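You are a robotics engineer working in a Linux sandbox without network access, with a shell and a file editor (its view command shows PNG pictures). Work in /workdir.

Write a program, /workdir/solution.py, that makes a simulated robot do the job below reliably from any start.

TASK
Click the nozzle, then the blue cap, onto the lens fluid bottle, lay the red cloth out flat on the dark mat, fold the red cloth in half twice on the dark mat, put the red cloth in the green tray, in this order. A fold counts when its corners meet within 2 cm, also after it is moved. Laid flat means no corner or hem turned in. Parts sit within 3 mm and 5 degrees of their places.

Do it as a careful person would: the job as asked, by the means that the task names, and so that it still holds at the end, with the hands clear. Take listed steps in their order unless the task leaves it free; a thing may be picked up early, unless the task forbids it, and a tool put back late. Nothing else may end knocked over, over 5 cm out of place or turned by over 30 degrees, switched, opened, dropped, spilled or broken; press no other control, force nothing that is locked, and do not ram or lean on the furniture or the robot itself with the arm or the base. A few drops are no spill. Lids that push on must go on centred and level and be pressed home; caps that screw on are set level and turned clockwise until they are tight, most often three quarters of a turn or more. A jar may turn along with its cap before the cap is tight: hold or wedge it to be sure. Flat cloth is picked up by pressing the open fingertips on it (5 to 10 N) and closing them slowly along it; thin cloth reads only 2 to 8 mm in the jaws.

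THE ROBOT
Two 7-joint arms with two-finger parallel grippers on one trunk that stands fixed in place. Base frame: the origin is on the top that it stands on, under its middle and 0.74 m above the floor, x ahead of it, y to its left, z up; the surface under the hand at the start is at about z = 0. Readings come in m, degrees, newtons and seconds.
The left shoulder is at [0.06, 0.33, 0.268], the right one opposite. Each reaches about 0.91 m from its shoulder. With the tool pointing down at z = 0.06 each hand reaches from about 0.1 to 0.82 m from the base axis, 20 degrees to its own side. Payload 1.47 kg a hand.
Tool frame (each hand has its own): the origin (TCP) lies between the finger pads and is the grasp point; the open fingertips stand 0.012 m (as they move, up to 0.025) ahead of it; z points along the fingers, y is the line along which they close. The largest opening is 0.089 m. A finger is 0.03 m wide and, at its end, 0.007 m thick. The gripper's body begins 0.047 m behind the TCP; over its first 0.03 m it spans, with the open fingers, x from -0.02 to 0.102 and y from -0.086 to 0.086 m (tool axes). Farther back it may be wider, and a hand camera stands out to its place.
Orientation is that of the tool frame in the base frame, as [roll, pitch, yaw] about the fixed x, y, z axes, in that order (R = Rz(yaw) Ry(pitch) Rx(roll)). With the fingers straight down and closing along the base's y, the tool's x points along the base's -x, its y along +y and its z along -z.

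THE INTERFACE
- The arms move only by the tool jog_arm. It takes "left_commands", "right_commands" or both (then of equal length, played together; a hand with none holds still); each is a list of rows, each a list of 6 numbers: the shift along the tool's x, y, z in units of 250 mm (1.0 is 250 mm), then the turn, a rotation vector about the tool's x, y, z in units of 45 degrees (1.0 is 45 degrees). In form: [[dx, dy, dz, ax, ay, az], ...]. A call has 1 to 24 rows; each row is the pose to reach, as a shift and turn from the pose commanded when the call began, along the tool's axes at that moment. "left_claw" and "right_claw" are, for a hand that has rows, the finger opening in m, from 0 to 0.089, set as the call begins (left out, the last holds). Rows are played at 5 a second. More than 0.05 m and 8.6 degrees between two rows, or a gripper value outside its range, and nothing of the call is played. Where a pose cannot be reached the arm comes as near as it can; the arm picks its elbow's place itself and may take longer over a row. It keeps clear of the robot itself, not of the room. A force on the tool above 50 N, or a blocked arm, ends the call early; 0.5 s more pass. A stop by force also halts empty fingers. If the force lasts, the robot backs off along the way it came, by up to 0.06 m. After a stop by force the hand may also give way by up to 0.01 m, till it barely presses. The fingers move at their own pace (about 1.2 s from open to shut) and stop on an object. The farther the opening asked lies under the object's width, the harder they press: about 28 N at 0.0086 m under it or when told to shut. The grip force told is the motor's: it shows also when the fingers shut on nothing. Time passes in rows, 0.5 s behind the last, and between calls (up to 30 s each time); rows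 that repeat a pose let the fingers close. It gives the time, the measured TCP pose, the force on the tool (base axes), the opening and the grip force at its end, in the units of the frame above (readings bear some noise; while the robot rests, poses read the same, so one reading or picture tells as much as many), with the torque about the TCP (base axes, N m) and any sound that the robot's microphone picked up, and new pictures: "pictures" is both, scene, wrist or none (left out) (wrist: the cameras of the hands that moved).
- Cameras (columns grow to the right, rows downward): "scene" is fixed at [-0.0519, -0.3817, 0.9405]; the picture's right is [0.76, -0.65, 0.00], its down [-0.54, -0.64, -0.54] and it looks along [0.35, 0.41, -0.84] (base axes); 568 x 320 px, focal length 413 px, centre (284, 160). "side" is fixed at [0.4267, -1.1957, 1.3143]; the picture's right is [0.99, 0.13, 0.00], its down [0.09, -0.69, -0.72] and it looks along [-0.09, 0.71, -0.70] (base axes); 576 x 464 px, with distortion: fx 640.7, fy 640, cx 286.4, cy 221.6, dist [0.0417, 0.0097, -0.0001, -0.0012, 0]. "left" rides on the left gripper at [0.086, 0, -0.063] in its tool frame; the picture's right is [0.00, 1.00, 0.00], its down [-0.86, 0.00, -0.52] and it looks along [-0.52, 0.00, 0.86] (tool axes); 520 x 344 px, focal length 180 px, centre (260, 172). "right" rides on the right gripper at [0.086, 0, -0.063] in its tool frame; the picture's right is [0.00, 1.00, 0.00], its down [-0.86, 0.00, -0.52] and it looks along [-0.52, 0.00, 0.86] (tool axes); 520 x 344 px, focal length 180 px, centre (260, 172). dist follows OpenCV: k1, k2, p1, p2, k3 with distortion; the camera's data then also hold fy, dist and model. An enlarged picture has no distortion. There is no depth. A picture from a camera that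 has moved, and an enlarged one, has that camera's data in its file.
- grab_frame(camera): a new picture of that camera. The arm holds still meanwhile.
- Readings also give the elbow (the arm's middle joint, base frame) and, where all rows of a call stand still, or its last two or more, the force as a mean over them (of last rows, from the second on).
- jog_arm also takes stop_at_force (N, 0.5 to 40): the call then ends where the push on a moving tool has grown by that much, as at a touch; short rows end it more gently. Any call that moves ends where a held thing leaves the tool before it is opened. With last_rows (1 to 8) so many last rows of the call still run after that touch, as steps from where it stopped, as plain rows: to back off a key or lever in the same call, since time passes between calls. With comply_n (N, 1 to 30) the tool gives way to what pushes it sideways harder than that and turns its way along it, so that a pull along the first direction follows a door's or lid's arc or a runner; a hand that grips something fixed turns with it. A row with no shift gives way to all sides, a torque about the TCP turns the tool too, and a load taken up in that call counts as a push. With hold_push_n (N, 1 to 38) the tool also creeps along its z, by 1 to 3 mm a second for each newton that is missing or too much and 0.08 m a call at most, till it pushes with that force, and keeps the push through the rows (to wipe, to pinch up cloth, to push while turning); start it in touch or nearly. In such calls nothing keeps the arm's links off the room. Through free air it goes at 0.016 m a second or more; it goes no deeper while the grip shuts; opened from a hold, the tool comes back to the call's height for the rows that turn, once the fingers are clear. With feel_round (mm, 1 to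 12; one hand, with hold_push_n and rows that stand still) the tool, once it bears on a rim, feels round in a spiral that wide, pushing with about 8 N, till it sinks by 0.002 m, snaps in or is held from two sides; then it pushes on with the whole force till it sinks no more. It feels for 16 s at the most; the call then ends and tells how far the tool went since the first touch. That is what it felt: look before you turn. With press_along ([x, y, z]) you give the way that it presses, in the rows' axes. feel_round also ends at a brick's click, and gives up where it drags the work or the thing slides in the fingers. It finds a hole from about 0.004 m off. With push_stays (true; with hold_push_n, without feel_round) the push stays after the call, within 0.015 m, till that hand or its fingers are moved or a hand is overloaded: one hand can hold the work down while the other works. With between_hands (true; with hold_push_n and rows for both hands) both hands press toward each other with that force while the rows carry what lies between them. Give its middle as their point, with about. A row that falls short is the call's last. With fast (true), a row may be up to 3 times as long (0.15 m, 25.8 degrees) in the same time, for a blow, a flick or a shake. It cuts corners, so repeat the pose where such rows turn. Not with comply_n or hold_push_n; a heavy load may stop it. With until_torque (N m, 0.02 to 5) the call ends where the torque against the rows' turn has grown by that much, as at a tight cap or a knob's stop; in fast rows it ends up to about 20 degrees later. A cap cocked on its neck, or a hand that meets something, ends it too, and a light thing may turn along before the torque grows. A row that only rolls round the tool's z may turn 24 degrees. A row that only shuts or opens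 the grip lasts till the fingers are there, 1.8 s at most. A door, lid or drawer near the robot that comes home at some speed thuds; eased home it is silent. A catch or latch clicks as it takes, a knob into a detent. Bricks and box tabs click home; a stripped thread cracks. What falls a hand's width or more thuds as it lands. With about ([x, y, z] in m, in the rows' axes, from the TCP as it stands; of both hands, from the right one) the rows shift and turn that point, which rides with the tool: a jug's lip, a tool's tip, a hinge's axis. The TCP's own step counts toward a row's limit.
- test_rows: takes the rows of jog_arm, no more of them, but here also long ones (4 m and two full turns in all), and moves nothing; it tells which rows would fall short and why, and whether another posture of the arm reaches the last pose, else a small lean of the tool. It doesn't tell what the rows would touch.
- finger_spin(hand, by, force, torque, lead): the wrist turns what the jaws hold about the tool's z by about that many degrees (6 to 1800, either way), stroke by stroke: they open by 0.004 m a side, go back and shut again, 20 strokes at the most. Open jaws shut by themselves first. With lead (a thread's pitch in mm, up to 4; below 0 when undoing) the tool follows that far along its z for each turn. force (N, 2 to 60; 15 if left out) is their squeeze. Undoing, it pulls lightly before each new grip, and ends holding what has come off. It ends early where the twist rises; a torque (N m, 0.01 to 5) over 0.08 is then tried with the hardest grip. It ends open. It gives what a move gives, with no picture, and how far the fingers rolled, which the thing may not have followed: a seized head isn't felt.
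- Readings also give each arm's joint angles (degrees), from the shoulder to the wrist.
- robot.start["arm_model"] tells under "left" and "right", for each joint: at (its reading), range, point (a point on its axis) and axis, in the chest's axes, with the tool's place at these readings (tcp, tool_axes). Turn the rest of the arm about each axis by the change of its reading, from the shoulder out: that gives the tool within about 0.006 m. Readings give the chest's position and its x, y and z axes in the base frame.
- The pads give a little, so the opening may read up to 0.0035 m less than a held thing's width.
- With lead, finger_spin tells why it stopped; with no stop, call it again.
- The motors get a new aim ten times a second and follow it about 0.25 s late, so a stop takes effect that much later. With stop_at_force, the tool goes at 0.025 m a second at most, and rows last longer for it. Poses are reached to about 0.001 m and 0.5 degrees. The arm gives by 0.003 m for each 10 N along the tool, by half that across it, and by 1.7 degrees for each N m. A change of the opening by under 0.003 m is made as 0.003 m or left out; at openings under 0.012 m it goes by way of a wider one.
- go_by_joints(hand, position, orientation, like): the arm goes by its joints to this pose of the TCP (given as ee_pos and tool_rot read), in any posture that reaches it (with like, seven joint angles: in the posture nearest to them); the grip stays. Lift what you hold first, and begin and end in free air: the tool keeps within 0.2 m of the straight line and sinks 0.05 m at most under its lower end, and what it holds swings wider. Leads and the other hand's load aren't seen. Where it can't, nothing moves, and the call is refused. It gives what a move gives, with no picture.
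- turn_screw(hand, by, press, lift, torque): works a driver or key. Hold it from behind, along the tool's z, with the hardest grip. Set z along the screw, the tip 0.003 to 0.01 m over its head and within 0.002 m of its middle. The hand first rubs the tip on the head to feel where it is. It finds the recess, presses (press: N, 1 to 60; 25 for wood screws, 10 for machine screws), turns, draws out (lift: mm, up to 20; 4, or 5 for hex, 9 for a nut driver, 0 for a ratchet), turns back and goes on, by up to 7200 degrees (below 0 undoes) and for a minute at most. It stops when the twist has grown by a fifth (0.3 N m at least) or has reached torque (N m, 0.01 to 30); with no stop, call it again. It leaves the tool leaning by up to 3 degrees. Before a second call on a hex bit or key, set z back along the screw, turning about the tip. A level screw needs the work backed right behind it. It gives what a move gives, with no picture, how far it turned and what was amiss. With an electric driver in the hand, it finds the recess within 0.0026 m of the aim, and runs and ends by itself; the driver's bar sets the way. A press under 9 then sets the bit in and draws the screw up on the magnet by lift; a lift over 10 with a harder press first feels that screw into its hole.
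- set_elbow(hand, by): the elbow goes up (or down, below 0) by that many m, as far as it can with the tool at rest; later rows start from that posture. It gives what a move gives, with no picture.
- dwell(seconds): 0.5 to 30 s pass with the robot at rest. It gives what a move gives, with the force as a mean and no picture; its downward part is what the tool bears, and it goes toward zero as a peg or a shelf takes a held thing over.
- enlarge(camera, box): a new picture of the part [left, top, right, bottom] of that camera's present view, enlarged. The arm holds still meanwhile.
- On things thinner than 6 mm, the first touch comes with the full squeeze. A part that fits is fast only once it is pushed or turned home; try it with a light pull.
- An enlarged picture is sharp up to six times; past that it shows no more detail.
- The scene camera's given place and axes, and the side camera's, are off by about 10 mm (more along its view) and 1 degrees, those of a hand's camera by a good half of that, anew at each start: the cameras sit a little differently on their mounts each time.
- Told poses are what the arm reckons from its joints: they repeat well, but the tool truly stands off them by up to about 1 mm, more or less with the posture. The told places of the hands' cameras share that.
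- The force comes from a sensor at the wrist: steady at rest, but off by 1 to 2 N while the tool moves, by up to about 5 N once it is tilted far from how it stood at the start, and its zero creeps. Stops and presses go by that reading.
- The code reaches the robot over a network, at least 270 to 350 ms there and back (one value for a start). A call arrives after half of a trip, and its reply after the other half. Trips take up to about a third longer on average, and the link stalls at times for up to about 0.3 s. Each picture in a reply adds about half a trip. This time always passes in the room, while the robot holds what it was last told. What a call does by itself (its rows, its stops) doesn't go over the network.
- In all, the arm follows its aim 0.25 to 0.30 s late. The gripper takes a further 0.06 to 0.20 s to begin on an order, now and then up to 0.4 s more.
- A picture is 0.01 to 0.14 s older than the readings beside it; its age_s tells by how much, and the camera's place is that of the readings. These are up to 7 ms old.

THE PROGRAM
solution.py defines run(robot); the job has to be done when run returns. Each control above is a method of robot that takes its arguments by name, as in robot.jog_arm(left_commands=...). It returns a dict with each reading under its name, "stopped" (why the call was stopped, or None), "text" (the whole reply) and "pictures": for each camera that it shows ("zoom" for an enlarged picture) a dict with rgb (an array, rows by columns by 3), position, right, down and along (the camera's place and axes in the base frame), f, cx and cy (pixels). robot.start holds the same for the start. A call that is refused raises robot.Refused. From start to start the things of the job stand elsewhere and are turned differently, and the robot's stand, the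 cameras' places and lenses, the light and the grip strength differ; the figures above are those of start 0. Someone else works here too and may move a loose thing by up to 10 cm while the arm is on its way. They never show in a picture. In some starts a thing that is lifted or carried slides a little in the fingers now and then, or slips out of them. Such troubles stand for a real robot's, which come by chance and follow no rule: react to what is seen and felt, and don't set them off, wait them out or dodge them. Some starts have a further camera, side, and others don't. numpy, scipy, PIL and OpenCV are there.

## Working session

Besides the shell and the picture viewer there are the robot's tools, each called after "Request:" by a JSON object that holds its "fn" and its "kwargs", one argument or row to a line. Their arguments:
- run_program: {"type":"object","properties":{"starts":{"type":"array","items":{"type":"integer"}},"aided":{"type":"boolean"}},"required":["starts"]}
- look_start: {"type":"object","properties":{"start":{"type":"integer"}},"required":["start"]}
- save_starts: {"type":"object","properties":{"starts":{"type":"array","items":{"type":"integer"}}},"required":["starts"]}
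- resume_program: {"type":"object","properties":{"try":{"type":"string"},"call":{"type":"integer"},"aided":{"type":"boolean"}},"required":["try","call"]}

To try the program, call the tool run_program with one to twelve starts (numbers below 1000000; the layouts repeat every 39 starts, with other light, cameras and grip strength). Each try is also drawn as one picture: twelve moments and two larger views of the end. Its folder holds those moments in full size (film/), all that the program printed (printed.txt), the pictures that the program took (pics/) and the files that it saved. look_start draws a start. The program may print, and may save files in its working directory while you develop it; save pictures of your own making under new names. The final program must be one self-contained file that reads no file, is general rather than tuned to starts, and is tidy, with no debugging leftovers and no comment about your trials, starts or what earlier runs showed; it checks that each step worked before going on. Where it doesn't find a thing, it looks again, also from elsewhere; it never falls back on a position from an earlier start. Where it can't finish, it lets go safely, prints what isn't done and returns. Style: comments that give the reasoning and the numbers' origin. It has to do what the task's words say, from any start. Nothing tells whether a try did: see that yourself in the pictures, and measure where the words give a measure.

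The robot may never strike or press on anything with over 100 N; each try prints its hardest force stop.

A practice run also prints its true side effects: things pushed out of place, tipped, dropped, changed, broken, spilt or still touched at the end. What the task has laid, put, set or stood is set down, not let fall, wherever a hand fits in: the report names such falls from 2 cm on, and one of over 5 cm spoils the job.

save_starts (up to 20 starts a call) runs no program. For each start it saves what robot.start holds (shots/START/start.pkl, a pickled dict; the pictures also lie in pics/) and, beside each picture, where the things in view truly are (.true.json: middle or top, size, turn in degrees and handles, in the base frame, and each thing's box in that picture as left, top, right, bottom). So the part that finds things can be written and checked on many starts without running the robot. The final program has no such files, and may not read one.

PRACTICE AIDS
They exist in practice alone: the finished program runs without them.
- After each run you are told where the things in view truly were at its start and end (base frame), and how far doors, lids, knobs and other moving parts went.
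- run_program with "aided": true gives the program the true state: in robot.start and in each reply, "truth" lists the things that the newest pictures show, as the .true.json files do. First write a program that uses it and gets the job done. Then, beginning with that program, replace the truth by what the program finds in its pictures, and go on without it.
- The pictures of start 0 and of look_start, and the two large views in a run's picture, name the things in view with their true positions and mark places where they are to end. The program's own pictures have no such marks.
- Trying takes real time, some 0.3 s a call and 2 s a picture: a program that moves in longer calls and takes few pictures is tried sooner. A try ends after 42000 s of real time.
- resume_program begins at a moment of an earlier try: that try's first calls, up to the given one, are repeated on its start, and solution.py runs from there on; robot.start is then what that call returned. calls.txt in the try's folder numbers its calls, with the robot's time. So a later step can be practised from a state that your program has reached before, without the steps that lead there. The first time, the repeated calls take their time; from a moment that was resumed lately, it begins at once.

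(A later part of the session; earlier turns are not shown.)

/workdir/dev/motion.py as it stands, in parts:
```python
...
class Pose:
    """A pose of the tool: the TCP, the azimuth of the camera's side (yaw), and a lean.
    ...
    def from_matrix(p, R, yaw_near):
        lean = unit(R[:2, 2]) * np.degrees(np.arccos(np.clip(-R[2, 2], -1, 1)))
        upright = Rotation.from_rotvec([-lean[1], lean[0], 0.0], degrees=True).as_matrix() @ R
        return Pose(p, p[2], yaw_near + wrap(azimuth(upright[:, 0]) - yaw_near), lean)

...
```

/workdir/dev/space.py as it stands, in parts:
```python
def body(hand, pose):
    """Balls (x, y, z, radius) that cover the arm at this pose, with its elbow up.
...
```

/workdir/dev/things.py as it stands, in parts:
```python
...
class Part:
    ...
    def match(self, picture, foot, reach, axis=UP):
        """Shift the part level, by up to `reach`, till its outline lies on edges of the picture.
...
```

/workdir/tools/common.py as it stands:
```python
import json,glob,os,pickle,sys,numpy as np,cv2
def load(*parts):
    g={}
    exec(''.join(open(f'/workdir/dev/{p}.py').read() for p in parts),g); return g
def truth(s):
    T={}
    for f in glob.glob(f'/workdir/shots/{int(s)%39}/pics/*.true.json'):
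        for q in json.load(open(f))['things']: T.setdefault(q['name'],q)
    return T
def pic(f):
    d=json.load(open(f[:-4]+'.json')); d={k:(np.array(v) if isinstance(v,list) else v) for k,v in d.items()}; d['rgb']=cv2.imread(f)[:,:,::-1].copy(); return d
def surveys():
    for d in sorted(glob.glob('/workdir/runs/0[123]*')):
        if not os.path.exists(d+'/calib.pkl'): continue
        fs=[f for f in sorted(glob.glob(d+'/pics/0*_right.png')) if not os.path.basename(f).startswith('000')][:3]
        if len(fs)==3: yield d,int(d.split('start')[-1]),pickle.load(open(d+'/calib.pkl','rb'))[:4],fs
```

```bash
cd /workdir && for s in 1 10 15 20 27 8; do grep -E "^(CARRY|OFF (c0|c1|c2|c3) 2|PINCH)" runs/037_start$s/log.txt | grep -A5 "CARRY V" | sed -E "s/np.float64//g; s/, /,/g; s/'(left|right)',//g; s/OFF //" | cut -c1-100; done; echo; sed -n '/^CARRY/,/^OFF c2/p' runs/044_start17/log.txt | cut -c1-190 | grep -v go_by; grep LANES runs/044_start17/log.txt
```

```text
CARRY V None room 0.004
c0 2 e [-362,-356,-363,-363] u [190,186,189,186] z [2,1,10,4] top 0.027 spread 11
PINCH [(0.0106,16.4)]
c1 2 e [-124,-120,-123,-126] u [-64,-70,-64,-68] z [5,1,12,7] top 0.048 spread 13
c2 2 e [-129,-128,-125,-131] u [-43,-48,-40,-43] z [11,6,16,12] top 0.061 spread 13
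c3 2 e [-143,-142,-139,-145] u [-42,-47,-38,-41] z [11,6,17,12] top 0.019 spread 15

CARRY room 0.004 tilt 30 lean [ 3.7231 27.7998]
OFF c0 2 e [-497, -489, -489, -492] u [182, 176, 176, 174] z [1, 1, 8, 1] top 0.022 spread 12
  #444 jog_arm t852.9 real2312 {'right_claw': 0.045} | r n5 [0.4012, 0.161, 0.0502] F[1.0, -0.5, -0.4] w0.0452 g0.1 J[58, 35, -6, 99, 12, 44, 20] stops so far: 6, the hardest at 61 N
  #445 jog_arm t855.1 real2316 {'stop_at_force': 3} | r n9 [0.4014, 0.1615, 0.0258] F[0.6, -1.0, 0.5] w0.0452 g0.4 J[58, 38, -5, 99, 12, 41, 20] stops so far: 6, the hardest at 61 N / stoppe
  #446 jog_arm t856.6 real2320 {'hold_push_n': 7} | r n3 [0.4013, 0.162, 0.0256] F[-0.8, -3.5, 7.6] w0.0455 g1.0 J[58, 38, -5, 99, 12, 41, 20] stops so far: 6, the hardest at 61 N
  #447 jog_arm t858.4 real2325 {'hold_push_n': 7, 'right_claw': 0.035124999999999997} | r n2 [0.4024, 0.1635, 0.0263] F[1.1, -5.3, 8.0] w0.0356 g2.0 J[58, 38, -5, 99, 12, 41, 20] stops so fa
  #448 jog_arm t859.6 real2329 {'hold_push_n': 7, 'right_claw': 0.025249999999999998} | r n2 [0.3967, 0.1712, 0.0265] F[2.0, -4.1, 6.8] w0.0244 g2.8 J[59, 39, -5, 98, 12, 41, 21] stops so fa
  #449 jog_arm t860.9 real2333 {'hold_push_n': 7, 'right_claw': 0.015375} | r n2 [0.3928, 0.1765, 0.0265] F[0.3, -1.8, 6.1] w0.0152 g1.7 J[59, 39, -4, 98, 13, 41, 21] stops so far: 6, the ha
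  #450 jog_arm t862.6 real2340 {'hold_push_n': 7, 'right_claw': 0.005499999999999998} | r n2 [0.3925, 0.1801, 0.0267] F[-0.3, -0.4, 6.5] w0.0073 g8.8 J[59, 39, -4, 97, 12, 41, 21] stops so f
  #451 jog_arm t868.5 real2367 {'right_claw': 0.0} | r n1 [0.3925, 0.1801, 0.0267] F[-0.4, -0.5, 6.5] w0.0073 g8.8 J[59, 39, -4, 97, 12, 41, 21] stops so far: 6, the hardest at 61 N
  #452 jog_arm t870.5 real2378 {} | r n3 [0.3938, 0.1777, 0.0428] F[0.7, -0.6, 0.0] w0.0026 g27.6 J[59, 38, -5, 97, 12, 44, 22] stops so far: 6, the hardest at 61 N
PINCH [('right', 0.0026, 27.6)]
OFF c1 2 e [-123, -114, -108, -113] u [-68, -74, -62, -65] z [1, 1, 9, 3] top 0.044 spread 18
  #454 jog_arm t876.6 real2427 {} | r n24 [0.4751, -0.0244, 0.0972] F[0.8, -0.5, -0.4] w0.0026 g27.5 J[26, 19, 0, 119, 42, 48, -26] stops so far: 6, the hardest at 61 N
  #455 jog_arm t880.7 real2461 {} | r n16 [0.5213, -0.1527, 0.0431] F[0.7, -0.2, 1.0] w0.0026 g27.5 J[15, 20, 0, 129, 54, 32, -54] stops so far: 6, the hardest at 61 N
OFF c2 2 e [-148, -146, -127, -133] u [-32, -36, -33, -33] z [6, 5, 14, 7] top 0.062 spread 23
LANES along [149, 150, 149, 150, 150] across(from open) [298, 300, 298, 298, 298] area 0.535
LANES along [153, 153, 152, 152, 152] across(from open) [149, 150, 149, 148, 148] area 0.273
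LANES along [154, 152, 153, 154, 152] across(from open) [149, 149, 149, 150, 148] area 0.275
LANES along [155, 154, 157, 160, 158] across(from open) [149, 153, 150, 147, 147] area 0.280
LANES along [164, 164, 164, 165, 164] across(from open) [149, 153, 150, 148, 148] area 0.294
```

```bash
cd /workdir && cat > tools/f2.py <<'E'
import re,sys,glob,numpy as np
for f in sorted(glob.glob(f'/workdir/runs/{sys.argv[1]}*/log.txt')):
    L=open(f).read().split('\n')
    for i,l in enumerate(L):
        if "'stop_at_force': 2.5" in l:
            P=lambda s:(np.array(eval(re.search(r'n\d+ (\[.*?\])',s).group(1))),np.array(eval(re.search(r'F(\[.*?\])',s).group(1))),float(re.search(r' w([-\d.]+)',s).group(1)))
            a,b,c=P(L[i-1]),P(l),P(L[i+1]); r=[P(x) for x in L[i+2:i+6]]
            pin=next(x for x in L[i:] if x.startswith('PINCH'))
            print(f.split('start')[1][:-8],'up %.0f'%(1000*(b[0][2]-a[0][2])),b[1],'pull %.0f'%(1000*np.linalg.norm((c[0]-b[0])[:2])),c[1],'R',[(round(x[0][2]*1000,1),float(x[1][2]),x[2]) for x in r[:3]],re.findall(r"0\.\d+",pin)[:3])
E
python3 tools/f2.py 044 | sed 's/np.float64//g; s/, /,/g'; python3 tools/f2.py 04[13] | sed 's/np.float64//g; s/, /,/g'
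```

```text
1 up 22 [-0.8 -1.2  0.5] pull 3 [-0.7 -1.4  0.4] R [((26.1),9.5,0.0283),((26.4),8.6,0.0163),((25.9),9.9,0.0041)] ['0.0024','0.0019']
1 up 22 [-0.5 -0.9  0.6] pull 4 [-0.7 -1.1  0.6] R [((26.4),9.1,0.0283),((26.4),8.5,0.0168),((26.3),7.9,0.0113)] ['0.0036','0.2','0.0113']
10 up 21 [-0.3 -0.3 -0.3] pull 5 [-0.3 -0.5 -0.4] R [((27.1),8.3,0.0304),((27.2),9.1,0.0179),((26.8),7.9,0.0023)] ['0.0023','0.0019']
10 up 22 [-0.1 -0.2 -0.3] pull 7 [-0.1 -0.2  0.1] R [((27.0),8.4,0.03),((27.4),9.5,0.0175),((26.6),7.9,0.003)] ['0.0023','0.003']
13 up 22 [ 0.1 -0.4  0.4] pull 15 [-0.1 -0.2  0.4] R [((28.2),10.2,0.0308),((28.7),9.0,0.018),((28.3),8.5,0.0056)] ['0.0','0.002']
13 up 20 [-1.  -1.2 -0.2] pull 9 [-0.4 -0.5  0.2] R [((28.4),8.7,0.03),((29.0),8.5,0.0168),((28.3),8.8,0.0036)] ['0.0016','0.0032']
15 up 21 [-0.3 -0.2 -0.4] pull 4 [-0.4 -0.2 -0.3] R [((27.2),11.1,0.0296),((27.3),8.5,0.0163),((27.0),9.8,0.0041)] ['0.0027','0.002']
15 up 21 [-0.1 -0.1 -0.5] pull 8 [-0.2 -0.2 -0.5] R [((27.0),9.3,0.0304),((27.4),9.1,0.0177),((27.2),8.5,0.0112)] ['0.0024','0.0104']
15 up 21 [-0.1  0.1 -0.7] pull 5 [-0.3 -0.3 -0.6] R [((27.2),10.4,0.0284),((27.5),7.6,0.0163),((27.1),8.1,0.0041)] ['0.0024','0.0041']
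17 up 22 [ 0.2 -0.1  0.4] pull 6 [ 0.1  0.  -0.1] R [((26.4),9.0,0.0307),((26.9),9.0,0.0168),((26.3),8.2,0.0043)] ['0.0023','0.0036']
20 up 22 [-0.9 -0.5 -0.4] pull 5 [-1.2 -0.6 -0.6] R [((26.6),9.2,0.0293),((27.1),8.6,0.0168),((27.6),11.3,0.0077)] ['0.0024','0.0041']
27 up 12 [ 0.1  0.1 -0.7] pull 2 [ 0.1  0.1 -0.2] R [((53.1),-0.4,0.0),((27.0),7.7,0.0308),((27.2),8.7,0.018)] ['0.0','0.0024']
27 up 14 [ 0.1  0.1 -0.2] pull 15 [ 0.2  0.  -0.4] R [((27.0),7.7,0.0308),((27.2),8.7,0.018),((26.8),8.1,0.0064)] ['0.0','0.0024']
27 up 22 [-0.9 -0.3 -0.9] pull 6 [ 0.2  0.  -0.4] R [((27.3),9.7,0.03),((27.1),7.7,0.0164),((27.0),7.7,0.0056)] ['0.0004','0.0027']
27 up 22 [-0.5  0.1 -0.9] pull 9 [-0.2  0.  -0.7] R [((27.2),7.7,0.0304),((27.4),8.2,0.018),((27.0),9.7,0.0056)] ['0.0016','0.0032']
8 up 22 [0.1 0.  0. ] pull 5 [ 0.  -0.1  0.2] R [((27.1),10.6,0.0308),((27.6),9.1,0.018),((27.0),9.0,0.0052)] ['0.0028','0.0024']
8 up 21 [ 0.  -0.1  0. ] pull 8 [-0.3  0.2 -0.2] R [((27.3),10.4,0.0304),((27.4),8.9,0.0176),((27.0),9.3,0.0052)] ['0.0024','0.0024']
8 up 22 [0.3 0.2 0. ] pull 8 [-0.3 -0.1  0. ] R [((27.3),9.3,0.0308),((27.5),8.3,0.0172),((27.4),7.5,0.0116)] ['0.0024','0.0108']
9 up 21 [-0.6 -0.5 -0.2] pull 6 [-1.  -1.2 -0.5] R [((26.5),8.1,0.0312),((26.9),8.9,0.0175),((27.5),10.0,0.006)] ['0.0025','0.0032']Traceback (most recent call last):
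  File "/workdir/tools/f2.py", line 7, in <module>
    a,b,c=P(L[i-1]),P(l),P(L[i+1]); r=[P(x) for x in L[i+2:i+6]]
                                       ~^^^
  File "/workdir/tools/f2.py", line 6, in <lambda>
    P=lambda s:(np.array(eval(re.search(r'n\d+ (\[.*?\])',s).group(1))),np.array(eval(re.search(r'F(\[.*?\])',s).group(1))),float(re.search(r' w([-\d.]+)',s).group(1)))
                              ^^^^^^^^^^^^^^^^^^^^^^^^^^^^^^^^^^^^
AttributeError: 'NoneType' object has no attribute 'group'
```

```bash
cd /workdir && sed -n '148,170p' runs/044_start17/log.txt | sed -E 's/ real[0-9]+//; s/, /,/g; s/the commanded pose.*//; s/stops so far[^/]*//' | cut -c1-330; echo ...; sed -n '232,247p' runs/044_start17/log.txt | sed -E 's/ real[0-9]+//; s/, /,/g; s/the commanded pose.*//; s/stops so far[^/]*//' | cut -c1-300; grep -h "^PACKET" runs/044_start{9,15,17,20}/log.txt
```

```text
  #166 jog_arm t243.9 {'hold_push_n': 6,'left_claw': 0.0055,'right_claw': 0.0055} | l n2 [0.1475,-0.1979,0.1442] F[-0.3,0.0,0.3] w0.0056 g0.1 J[78,17,3,109,-1,54,160] | r n2 [0.2197,-0.3563,0.0291] F[0.1,0.5,6.6] w0.0053 g3.1 J[2,-25,-16,177,-10,42,8] 
  #167 jog_arm t249.7 {'left_claw': 0.0,'right_claw': 0.0} | l n1 [0.1475,-0.1981,0.1446] F[-0.5,0.0,0.2] w0.0 g22.6 J[78,17,3,109,-1,54,160] | r n1 [0.2197,-0.3564,0.0291] F[0.2,0.5,6.4] w0.0053 g3.0 J[2,-25,-16,177,-10,42,8] 
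  #168 jog_arm t251.2 {} | l n3 [0.1471,-0.1975,0.165] F[-0.4,0.4,-0.5] w0.0 g22.8 J[78,16,3,108,-1,56,160] | r n3 [0.2187,-0.356,0.0474] F[0.8,-0.1,0.1] w0.0023 g27.6 J[1,-31,-15,177,-10,49,8] 
PINCH [('left',0.0,22.8),('right',0.0023,27.6)]
  #169 jog_arm t252.8 {'left_claw': 0.06} | l n4 [0.1625,-0.2205,0.0491] F[-0.3,-0.2,-0.3] w0.0597 g0.1 J[77,30,2,107,-2,43,159] 
  #170 jog_arm t255.1 {'stop_at_force': 3} | l n9 [0.1623,-0.2208,0.0233] F[-0.1,0.1,0.9] w0.0597 g0.5 J[78,33,2,107,-2,40,159] stopped in row 7 (left hand): the force on the tool changed by as much as was asked; 
  #171 jog_arm t256.4 {'hold_push_n': 9} | l n2 [0.1632,-0.2222,0.0225] F[0.0,1.5,7.8] w0.0604 g2.3 J[78,34,2,107,-2,39,159] 
  #172 jog_arm t259.2 {'hold_push_n': 9,'left_claw': 0.0055} | l n2 [0.1652,-0.2246,0.0267] F[1.9,-1.6,10.2] w0.004 g8.3 J[78,33,2,107,-2,39,159] 
  #173 jog_arm t265.1 {'left_claw': 0.0} | l n1 [0.1652,-0.2246,0.0267] F[2.0,-1.4,10.0] w0.004 g8.8 J[78,33,2,107,-2,39,159] 
  #174 jog_arm t266.5 {} | l n3 [0.1644,-0.2223,0.0397] F[2.1,-3.2,-0.3] w0.0036 g6.5 J[78,32,2,107,-2,41,159] 
PINCH [('left',0.0036,6.5)]
  #175 jog_arm t268.1 {} | l n23 [0.1592,-0.2193,0.1189] F[3.1,-5.1,0.5] w0.0036 g6.6 J[77,24,3,105,-1,52,159] | r n23 [0.2151,-0.3529,0.1387] F[-3.4,5.2,-0.3] w0.0023 g28.0 J[-1,-68,-9,176,-8,76,10] left hand out of reach,approached as far as the arm can: row 3 (row 3: the arm would meet the other arm; short by 0.022 m and 0.0 
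  #176 jog_arm t269.3 {'stop_at_force': 2} | l n20 [0.1587,-0.2194,0.1185] F[1.4,-1.6,-0.2] w0.0036 g6.4 J[78,24,3,105,-2,52,159] | r n20 [0.2161,-0.3528,0.1384] F[-0.8,1.7,-0.2] w0.0023 g28.1 J[0,-67,-10,176,-9,75,11] stopped in row 2 (left hand): the force on the tool changed by as much as was asked; 
TAUT 0.140 ['left','right']
  #177 jog_arm t271.4 {} | l n6 [0.1587,-0.2214,0.1171] F[-0.3,-0.5,-0.2] w0.0033 g6.3 J[77,24,3,104,-1,52,158] | r n6 [0.2147,-0.352,0.1208] F[0.4,0.4,0.2] w0.0023 g28.0 J[0,-67,-10,179,-9,72,11] 
  #178 jog_arm t277.0 {} | l n24 [0.1431,0.2941,0.2818] F[0.1,0.1,-0.4] w0.0033 g6.2 J[34,-84,-4,156,-4,109,111] | r n24 [0.1982,0.173,0.2819] F[0.4,0.1,0.0] w0.0023 g28.1 J[25,8,52,103,-4,68,89] left hand out of reach,approached as far as the arm can: row 19 (row 19: the arm would meet the robot's body; short by 0.01 m and 0.0 
  #179 jog_arm t278.0 {} | l n13 [0.1435,0.2942,0.2809] F[0.2,-0.4,-0.2] w0.0033 g5.4 J[34,-84,-4,156,-4,108,111] | r n13 [0.1982,0.1719,0.2631] F[0.7,0.0,0.0] w0.0023 g27.6 J[25,8,52,106,-4,64,90] left hand out of reach,approached as far as the arm can: row 1 (row 1: the arm would meet the robot's body; short by 0.018 m and 0.0
  #180 jog_arm t279.2 {'hold_push_n': 5} | l n2 [0.1425,0.2943,0.2766] F[-0.1,0.0,-0.2] w0.0033 g6.2 J[34,-85,-3,157,-4,108,111] | r n2 [0.1984,0.1724,0.2588] F[0.6,0.1,0.0] w0.0023 g27.1 J[25,8,52,106,-5,64,90] 
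  #181 jog_arm t281.2 {'hold_push_n': 5,'left_claw': 0.055,'right_claw': 0.055} | l n7 [0.1464,0.2909,0.2798] F[2.9,-1.6,0.4] w0.0241 g1.3 J[34,-84,-3,157,-3,107,109] | r n7 [0.1965,0.1669,0.2587] F[0.5,0.1,0.0] w0.0551 g0.0 J[24,7,52,108,-3,64,89] the left upper arm leant on something,up to 16 N / / stopped in row 5 (left hand)
  #182 jog_arm t282.5 {} | l n2 [0.1477,0.2912,0.3194] F[-0.2,-0.1,0.0] w0.0149 g0.0 J[34,-80,-3,149,-3,110,110] | r n2 [0.1965,0.1671,0.2984] F[0.8,0.0,0.1] w0.0551 g0.1 J[24,6,52,102,-2,70,88] 
  #183 jog_arm t284.6 {'left_claw': 0.089,'right_claw': 0.089} | l n4 [0.1528,0.2971,0.2803] F[40.5,-17.0,-3.8] w0.0627 g0.1 J[9,-85,3,157,4,106,88] | r n4 [0.2032,0.1485,0.2478] F[0.7,0.0,0.0] w0.0888 g0.1 J[21,-8,48,124,19,48,70] left hand out of reach,approached as far as the arm can: row 2 (row 2: the arm would meet the robo
  #184 go_by_joints t287.4 {'hand': 'right'} | r n0 [0.3301,-0.2708,0.2994] F[0.8,-0.1,0.1] w0.0888 g0.0 J[12,-41,0,140,0,81,12] 
  #185 jog_arm t289.2 {'left_claw': 0.089} | l n1 [0.1566,0.2945,0.2807] F[7.8,-4.9,-1.2] w0.0874 g0.0 J[9,-84,4,157,4,106,88] 
...
  #245 go_by_joints t433.7 {'hand': 'right'} | r n0 [0.3303,-0.2703,0.3] F[0.8,-0.4,0.2] w0.0888 g0.0 J[12,-40,0,140,0,81,12] 
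  #246 jog_arm t439.6 {'stop_at_force': 15} | l n13 [0.1388,0.3849,0.2682] F[0.1,0.1,-0.3] w0.0888 g0.0 J[-53,-86,-3,160,7,107,7] left hand out of reach,approached as far as the arm can: row 7 (row 7: the arm would meet the robot's body; short by 0.017 m and 6.0 degrees) / 
LOOK 4 flat call 248 t 439.6 area 0.302 open 0.27 top 0.042 sides [146. 268. 146. 268.] miss [55.  8. 20. 69.] d [153,125,122,169,253,28] [(None,94),(None,124),(None,125),(0,139),(None,90),(None,137),(None,156),(2,141)] box [146. 268.] tray [0.506,-0.099]
PAIR None h 0.2 worth 2.25 over False
  #249 go_by_joints t444.0 {'hand': 'left'} | l n0 [0.165,0.4876,0.1999] F[-0.1,0.4,0.2] w0.0888 g0.0 J[-56,-44,-9,156,3,83,32] 
  #250 jog_arm t464.2 {'stop_at_force': 15} | r n14 [0.15,0.164,0.2135] F[0.4,-0.5,0.0] w0.0888 g0.1 J[-22,-8,98,120,17,51,128] right hand out of reach,approached as far as the arm can: row 12 (row 12: the arm would meet the other arm; short by 0.03 m and 4.0 degrees) / 
  #251 jog_arm t465.8 {'left_claw': 0.045,'right_claw': 0.045} | l n6 [0.1645,0.4804,0.1699] F[-0.1,0.5,0.1] w0.0452 g0.0 J[-56,-44,-9,162,3,78,32] | r n6 [0.1504,0.1639,0.2134] F[0.7,-0.7,0.2] w0.0452 g0.1 J[-22,-8,97,120,17,51,128] right hand out of reach,approached as far as the arm can: row 1 (r
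  #252 jog_arm t471.5 {'stop_at_force': 3} | l n24 [0.1623,0.4644,0.0536] F[-0.4,0.2,-0.3] w0.0452 g0.0 J[-54,-30,-12,175,5,50,27] 
  #253 jog_arm t473.7 {'stop_at_force': 3} | l n10 [0.1624,0.4607,0.0283] F[-0.7,0.5,1.7] w0.0452 g0.7 J[-52,-23,-13,177,7,41,26] / stopped in row 7 (left hand): the force on the tool changed by as much as was asked; 
  #254 jog_arm t476.2 {'stop_at_force': 3} | r n24 [0.1472,0.1774,0.1843] F[0.6,-0.5,0.1] w0.0452 g0.1 J[-33,-16,108,120,28,49,123] right hand out of reach,approached as far as the arm can: row 8 (row 8: the arm would meet the other arm; short by 0.007 m and 0.0 degrees) / 
  #255 jog_arm t477.2 {'stop_at_force': 3} | r n24 [0.1472,0.1773,0.1842] F[0.7,-0.6,0.0] w0.0452 g0.1 J[-33,-16,108,120,28,49,123] right hand out of reach,approached as far as the arm can: row 1 (row 1: the arm would meet the other arm; short by 0.005 m and 0.0 degrees) / 
  #256 jog_arm t478.3 {'stop_at_force': 3} | r n24 [0.1473,0.1773,0.1842] F[0.7,-0.6,0.0] w0.0452 g0.0 J[-33,-16,108,120,28,49,123] right hand out of reach,approached as far as the arm can: row 1 (row 1: the arm would meet the other arm; short by 0.005 m and 0.0 degrees) / 
  #257 jog_arm t480.3 {'hold_push_n': 6,'left_claw': 0.0055,'right_claw': 0.0055} | l n2 [0.1617,0.4617,0.0295] F[-0.7,-0.1,6.5] w0.0119 g20.4 J[-52,-24,-12,177,6,42,26] | r n2 [0.1473,0.1786,0.1777] F[0.6,-0.4,0.0] w0.0063 g0.0 J[-34,-17,109,120,29,48,122] 
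  #258 jog_arm t481.6 {'left_claw': 0.0,'right_claw': 0.0} | l n1 [0.1617,0.4617,0.0294] F[-1.6,-0.4,9.4] w0.0119 g20.4 J[-52,-23,-12,177,6,42,26] | r n1 [0.147,0.1787,0.1778] F[0.5,-0.4,0.1] w0.0 g20.7 J[-34,-17,109,120,29,48,122] 
  #259 jog_arm t482.7 {} | l n3 [0.1618,0.4615,0.03] F[-0.3,0.5,0.9] w0.0119 g20.6 J[-52,-24,-13,177,6,42,26] | r n3 [0.1475,0.1783,0.1787] F[0.8,-0.6,-0.2] w0.0 g20.4 J[-34,-17,108,120,29,49,122] / stopped in row 2 (left hand): the arm was blocked (arm near the other arm); 
PINCH [('left',0.0119,20.6),('right',0.0,20.4)]
PACKET cost 18 25 [0.456  0.1748] turn 1 tilt 40
PACKET cost 32 40 [0.3019 0.0141] turn 4 tilt 25
PACKET cost 32 40 [0.3019 0.0141] turn 4 tilt 25
PACKET cost 32 40 [0.3019 0.0141] turn 4 tilt 25
PACKET cost 19 25 [0.4038 0.1664] turn -4 tilt 25
PACKET cost 18 25 [0.4044 0.1043] turn -1 tilt 25
```

```bash
cd /workdir && python3 - <<'E'
import re,glob
for f in sorted(glob.glob('runs/03[479]*/log.txt')+glob.glob('runs/044*/log.txt')):
    L=open(f).read().split('\n'); ctx='asm'; row=[]; last=-9
    for i,l in enumerate(L):
        m=re.match(r'(PAIR|SWEEP|FOLD1|FOLD2|CARRY|TUG|LOOK|TAUT|PLAN|STAND)',l)
        if m: ctx=m.group(1)
        if re.search('out of reach|was blocked|passed its limit|leant on',l) and '#' in l:
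            if i-last>12:
                w=re.search(r'\(row \d+: (.*?); short by ([\d.]+)',l); h=re.search(r'(left|right) (hand|upper|fore)',l)
                row.append('%s%s:%s %s'%(ctx,re.search(r'#\d+',l).group(0),h and h.group(1)[0],(w.group(1)[-14:]+' '+w.group(2)) if w else re.search('out of reach|blocked|limit at \d+|leant on',l).group(0)))
            last=i
    if row: print(f[5:-8],row[:5])
E
```

```text
034_start12 ['PAIR#20:l  the other arm 0.005']
034_start2 ['PAIR#20:l  the other arm 0.024']
034_start22 ['SWEEP#115:l blocked', 'SWEEP#167:l leant on']
037_start1 ['PAIR#198:l  the other arm 0.023']
037_start10 ['PAIR#264:l  the other arm 0.01']
037_start15 ['PAIR#173:l  the other arm 0.015']
037_start20 ['PAIR#174:l  the other arm 0.017']
037_start27 ['PAIR#146:l  the other arm 0.022']
039_start1 ['PAIR#30:l  the other arm 0.025']
039_start10 ['PAIR#24:l  the other arm 0.012']
039_start15 ['PAIR#22:l  the other arm 0.022']
039_start20 ['PAIR#22:l  the other arm 0.013']
039_start9 ['asm#16:r limit at 86']
044_start1 ['PAIR#164:l  the other arm 0.018']
044_start10 ['PAIR#214:l  the other arm 0.014']
044_start13 ['TUG#704:l limit at 302']
044_start17 ['PAIR#161:l  the other arm 0.037', 'PAIR#175:l  the other arm 0.022']
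044_start20 ['PAIR#151:l  the other arm 0.015']
044_start27 ['PAIR#146:l  the other arm 0.024']<stdin>:10: SyntaxWarning: invalid escape sequence '\d'
```

```bash
cd /workdir && for p in "044_start1 164" "044_start10 214" "044_start27 146" "044_start17 161" "034_start22 115"; do set -- $p; echo "== $1"; grep -A2 -B2 -E "^  #$2 " runs/$1/log.txt | sed -E 's/ real[0-9]+//; s/, /,/g; s/the commanded pose.*//; s/stops so far[^/]*//; s/F\[[^]]*\] //g; s/ w0[^J]*/ /g; s/hand out of reach,approached as far as the arm can//' | cut -c1-240; done
```

```text
== 044_start1
  #163 jog_arm t251.2 {} | l n3 [0.1933,-0.2073,0.0487] J[73,30,4,108,-3,42,-113] | r n3 [0.2802,-0.3256,0.0444] J[-5,-27,7,177,11,31,57] 
PINCH [('left',0.0036,18.7),('right',0.0019,28.2)]
  #164 jog_arm t253.1 {} | l n21 [0.1936,-0.2054,0.1584] J[70,20,6,104,-2,57,-114] | r n21 [0.2784,-0.3235,0.1759] J[-7,-56,7,168,8,66,60] left : row 4 (row 4: the arm would meet the other arm; short by 0.018 m and 0.0 degrees)
  #165 jog_arm t255.0 {'stop_at_force': 2} | l n20 [0.185,-0.1945,0.1594] J[70,17,7,107,-2,56,-113] | r n20 [0.2872,-0.3355,0.1733] J[-8,-53,6,167,6,64,58] stopped in row 5 (left hand): the force on the tool changed by as much as was asked;
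TAUT 0.169 ['left','right']
== 044_start10
PAIR 3 h 0.17 worth 3.49 over False
  #213 go_by_joints t298.0 {'hand': 'right'} | r n0 [0.3301,-0.27,0.3002] J[12,-40,0,140,0,81,12] 
  #214 jog_arm t329.9 {'stop_at_force': 15} | l n20 [0.3577,-0.1647,0.2049] J[-65,-57,92,92,60,85,76] left : row 18 (row 18: the arm would meet the other arm; short by 0.014 m and 1.0 degrees)
  #215 go_by_joints t334.3 {'hand': 'right'} | r n0 [0.2274,-0.3637,0.1998] J[-4,-58,-9,162,-4,84,-158] 
  #216 jog_arm t336.4 {'left_claw': 0.045,'right_claw': 0.045} | l n6 [0.337,-0.2422,0.0447] J[-75,-74,107,75,68,81,89] | r n6 [0.2491,-0.343,0.0502] J[1,-31,-11,177,-4,42,-155] 
== 044_start27
  #144 go_by_joints t212.8 {'hand': 'right'} | r n0 [0.3309,-0.2705,0.3002] J[12,-40,0,140,0,81,12] 
  #145 jog_arm t239.5 {'stop_at_force': 15} | l n24 [0.1704,-0.0339,0.2185] J[19,-26,48,135,21,65,-124] 
  #146 jog_arm t246.0 {'stop_at_force': 15} | l n8 [0.1516,-0.1656,0.2054] J[23,15,62,111,-15,62,-128] left : row 6 (row 6: the arm would meet the other arm; short by 0.024 m and 7.0 degrees)
  #147 jog_arm t255.8 {'stop_at_force': 15} | r n14 [0.2685,-0.4055,0.1969] J[15,-97,-51,169,-41,81,81] 
  #148 jog_arm t259.7 {'left_claw': 0.045,'right_claw': 0.045} | l n5 [0.1579,-0.2159,0.0991] J[118,32,-43,105,27,53,-167] | r n5 [0.2629,-0.3866,0.0867] J[26,-74,-69,172,-55,71,89] left : row 3 (row 3: the arm would meet the robot's body; 
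== 044_start17
  #159 go_by_joints t222.7 {'hand': 'left'} | l n0 [0.1442,-0.1895,0.2] J[78,12,3,107,0,61,159] 
  #160 jog_arm t231.2 {'stop_at_force': 15} | r n6 [0.2293,-0.3804,0.1991] J[0,-49,-13,158,-8,86,6] 
  #161 jog_arm t233.0 {'left_claw': 0.045,'right_claw': 0.045} | l n5 [0.1475,-0.197,0.1616] J[78,16,3,108,-1,56,160] | r n5 [0.2227,-0.3672,0.1242] J[0,-46,-14,169,-9,71,7] left : row 2 (row 2: the arm would meet the other arm; short by 0.
  #162 jog_arm t234.4 {'stop_at_force': 3} | l n24 [0.1471,-0.1976,0.1537] J[78,17,3,109,-1,55,160] left : row 3 (row 3: the arm would meet the other arm; short by 0.007 m and 0.0 degrees)
  #163 jog_arm t235.4 {'stop_at_force': 3} | l n24 [0.1472,-0.1977,0.154] J[78,16,3,109,-1,55,160] left : row 1 (row 1: the arm would meet the other arm; short by 0.005 m and 0.0 degrees)
== 034_start22
  #113 jog_arm t244.4 {'hold_push_n': 3} | r n10 [0.2468,0.3793,0.0283] J[88,58,-18,71,20,38,-24] 
  #114 jog_arm t245.8 {} | l n2 [0.5008,0.3834,0.0618] J[-4,11,-3,134,1,34,-8] | r n2 [0.2424,0.379,0.0638] J[88,54,-19,71,19,42,-24] 
  #115 jog_arm t247.4 {'left_claw': 0.089,'right_claw': 0.089} | l n4 [0.5106,0.3842,0.0938] J[1,8,-8,132,2,39,-9] | r n4 [0.2367,0.3825,0.1009] J[89,49,-18,75,19,39,-24] / stopped in row 3 (left hand): the arm was blocked (arm near the oth
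  #116 jog_arm t250.1 {'right_claw': 0.089} | r n3 [0.2369,0.3799,0.1902] J[75,42,1,69,-2,51,-13] 
  #117 go_by_joints t253.5 {'hand': 'right'} | r n0 [0.3304,-0.2696,0.2996] J[12,-40,0,140,0,81,12] 
```

```bash
cd /workdir && cat > tools/armgap.py <<'E'
import sys; sys.path.insert(0,'/workdir/tools')
from common import *
import re
from scipy.spatial.transform import Rotation as Ro
g=load('motion','vision','space'); globals().update({k:g[k] for k in ('Pose','body','gap','arm_azimuth')})
S=pickle.load(open('/workdir/shots/0/start.pkl','rb')); AM=S['arm_model']; CH=np.array(S['chest position'])
def fk(h,J):
    m=AM[h]; js=m['joints'] if 'joints' in m else m; R=np.eye(3); t=np.zeros(3); pts=[]
    for j,a in zip(js,J):
        p=np.array(j['point']); pts.append(R@p+t+CH); r=Ro.from_rotvec(np.array(j['axis'])*np.radians(a-j['at'])).as_matrix()
        t=R@(p-r@p)+t; R=R@r
    return np.array(pts+[R@np.array(m['tcp'])+t+CH]),R@np.array(m['tool_axes']).T
if __name__=='__main__':
    print({k:(v if k!='joints' else v[0]) for k,v in AM['left'].items()})
    P,R=fk('left',S['left_joint angles']); print(P.round(3),R.round(2))
    def seg(P): return [np.linspace(P[i],P[i+1],8) for i in range(len(P)-1)]
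    ok={}
    for f in sorted(glob.glob('/workdir/runs/03[479]*/log.txt')+glob.glob('/workdir/runs/04[4-9]*/log.txt')):
        J={}; n=0
        for l in open(f):
            if not l.startswith('  #'): continue
            for h,j in re.findall(r'\| ([lr]) n\d+ .*? J(\[.*?\])',l): J['left' if h=='l' else 'right']=eval(j)
            if len(J)<2: continue
            (A,RA),(B,RB)=fk('left',J['left']),fk('right',J['right'])
            if np.linalg.norm(A[-1]-B[-1])>0.35: continue
            D=np.array([[np.linalg.norm(a[:,None]-b[None],axis=2).min() for b in seg(B)] for a in seg(A)])
            bl,br=body('left',Pose.from_matrix(A[-1],RA,0)),body('right',Pose.from_matrix(B[-1],RB,0))
            if 'meet the other arm' in l:
                n+=1
                if n<3:
                    i,j=np.unravel_index(D.argmin(),D.shape); G=np.linalg.norm(bl[:,None,:3]-br[None,:,:3],axis=2)-bl[:,None,3]-br[None,:,3]
                    print(f[14:-8],'seg',i,j,'%.3f'%D.min(),'mine %.3f'%G.min(),np.unravel_index(G.argmin(),G.shape)[0],np.unravel_index(G.argmin(),G.shape)[1])
            elif 'blocked' not in l: ok['D']=np.minimum(ok.get('D',9),D)
    print(ok['D'].round(3))
E
python3 tools/armgap.py
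```

```text
{'at': [26.07, 5.01, 10.69, 108.56, -0.96, 66.5, -142.95], 'range': [[-175.0, 175.0], [-116.0, 118.0], [-175.0, 175.0], [-3.0, 181.0], [-175.0, 175.0], [-95.0, 178.0], [-175.0, 175.0]], 'point': [[0.06, 0.33, 0.0], [0.06, 0.33, 0.0], [0.083, 0.3188, 0.2919], [0.1249, 0.2874, 0.2874], [0.4008, 0.0803, 0.222], [0.4008, 0.0803, 0.222], [0.4614, 0.0344, 0.125]], 'axis': [[0.0, 0.0, -1.0], [0.4395, 0.8983, 0.0], [-0.0784, 0.0384, -0.9962], [0.5978, 0.8015, -0.0162], [-0.7313, 0.5535, 0.3984], [0.6032, 0.7976, -0.0008], [0.0002, 0.0008, 1.0]], 'slides': [False, False, False, False, False, False, False], 'tcp': [0.4613, 0.0342, -0.0248], 'tool_axes': [[-1.0, 0.001, 0.0002], [0.001, 1.0, -0.0008], [-0.0002, -0.0008, -1.0]]}Traceback (most recent call last):
  File "/workdir/tools/armgap.py", line 15, in <module>
    P,R=fk('left',S['left_joint angles']); print(P.round(3),R.round(2))
        ~~^^^^^^^^^^^^^^^^^^^^^^^^^^^^^^^
  File "/workdir/tools/armgap.py", line 10, in fk
    p=np.array(j['point']); pts.append(R@p+t+CH); r=Ro.from_rotvec(np.array(j['axis'])*np.radians(a-j['at'])).as_matrix()
               ~^^^^^^^^^
TypeError: string indices must be integers, not 'str'
```

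```bash
cd /workdir && sed -i "s/js=m\['joints'\] if 'joints' in m else m;/js=[dict(point=p,axis=a,at=t) for p,a,t in zip(m['point'],m['axis'],m['at'])];/; /print({k:(v if/d; s/; print(P.round(3),R.round(2))//" tools/armgap.py && python3 tools/armgap.py
```

```text
034_start12 seg 6 6 0.113 mine -0.018 6 2
034_start2 seg 6 6 0.098 mine -0.024 6 2
037_start1 seg 5 5 0.145 mine 0.011 8 9
037_start10 seg 6 6 0.113 mine -0.017 6 2
037_start15 seg 6 6 0.100 mine -0.016 6 2
037_start20 seg 6 6 0.186 mine 0.023 3 20
037_start27 seg 6 0 0.182 mine 0.037 2 20
037_start27 seg 5 0 0.147 mine 0.038 8 11
039_start1 seg 5 5 0.142 mine 0.013 8 9
039_start10 seg 6 6 0.117 mine -0.014 6 2
039_start15 seg 6 6 0.093 mine -0.024 6 2
039_start20 seg 6 6 0.177 mine 0.025 8 10
044_start1 seg 5 5 0.142 mine 0.013 8 9
044_start10 seg 6 6 0.119 mine -0.012 6 2
044_start17 seg 6 0 0.158 mine 0.035 8 11
044_start17 seg 6 0 0.160 mine 0.037 8 11
044_start20 seg 6 6 0.179 mine 0.022 3 20
044_start27 seg 6 0 0.183 mine 0.037 2 20
044_start27 seg 5 0 0.143 mine 0.033 8 11
[[0.66  0.398 0.377 0.15  0.15  0.138 0.138]
 [0.37  0.216 0.216 0.138 0.138 0.138 0.138]
 [0.37  0.215 0.209 0.189 0.189 0.189 0.233]
 [0.164 0.164 0.209 0.121 0.121 0.12  0.127]
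 [0.164 0.164 0.241 0.121 0.121 0.12  0.127]
 [0.143 0.143 0.241 0.121 0.121 0.109 0.1  ]
 [0.143 0.143 0.286 0.123 0.123 0.109 0.094]]
```

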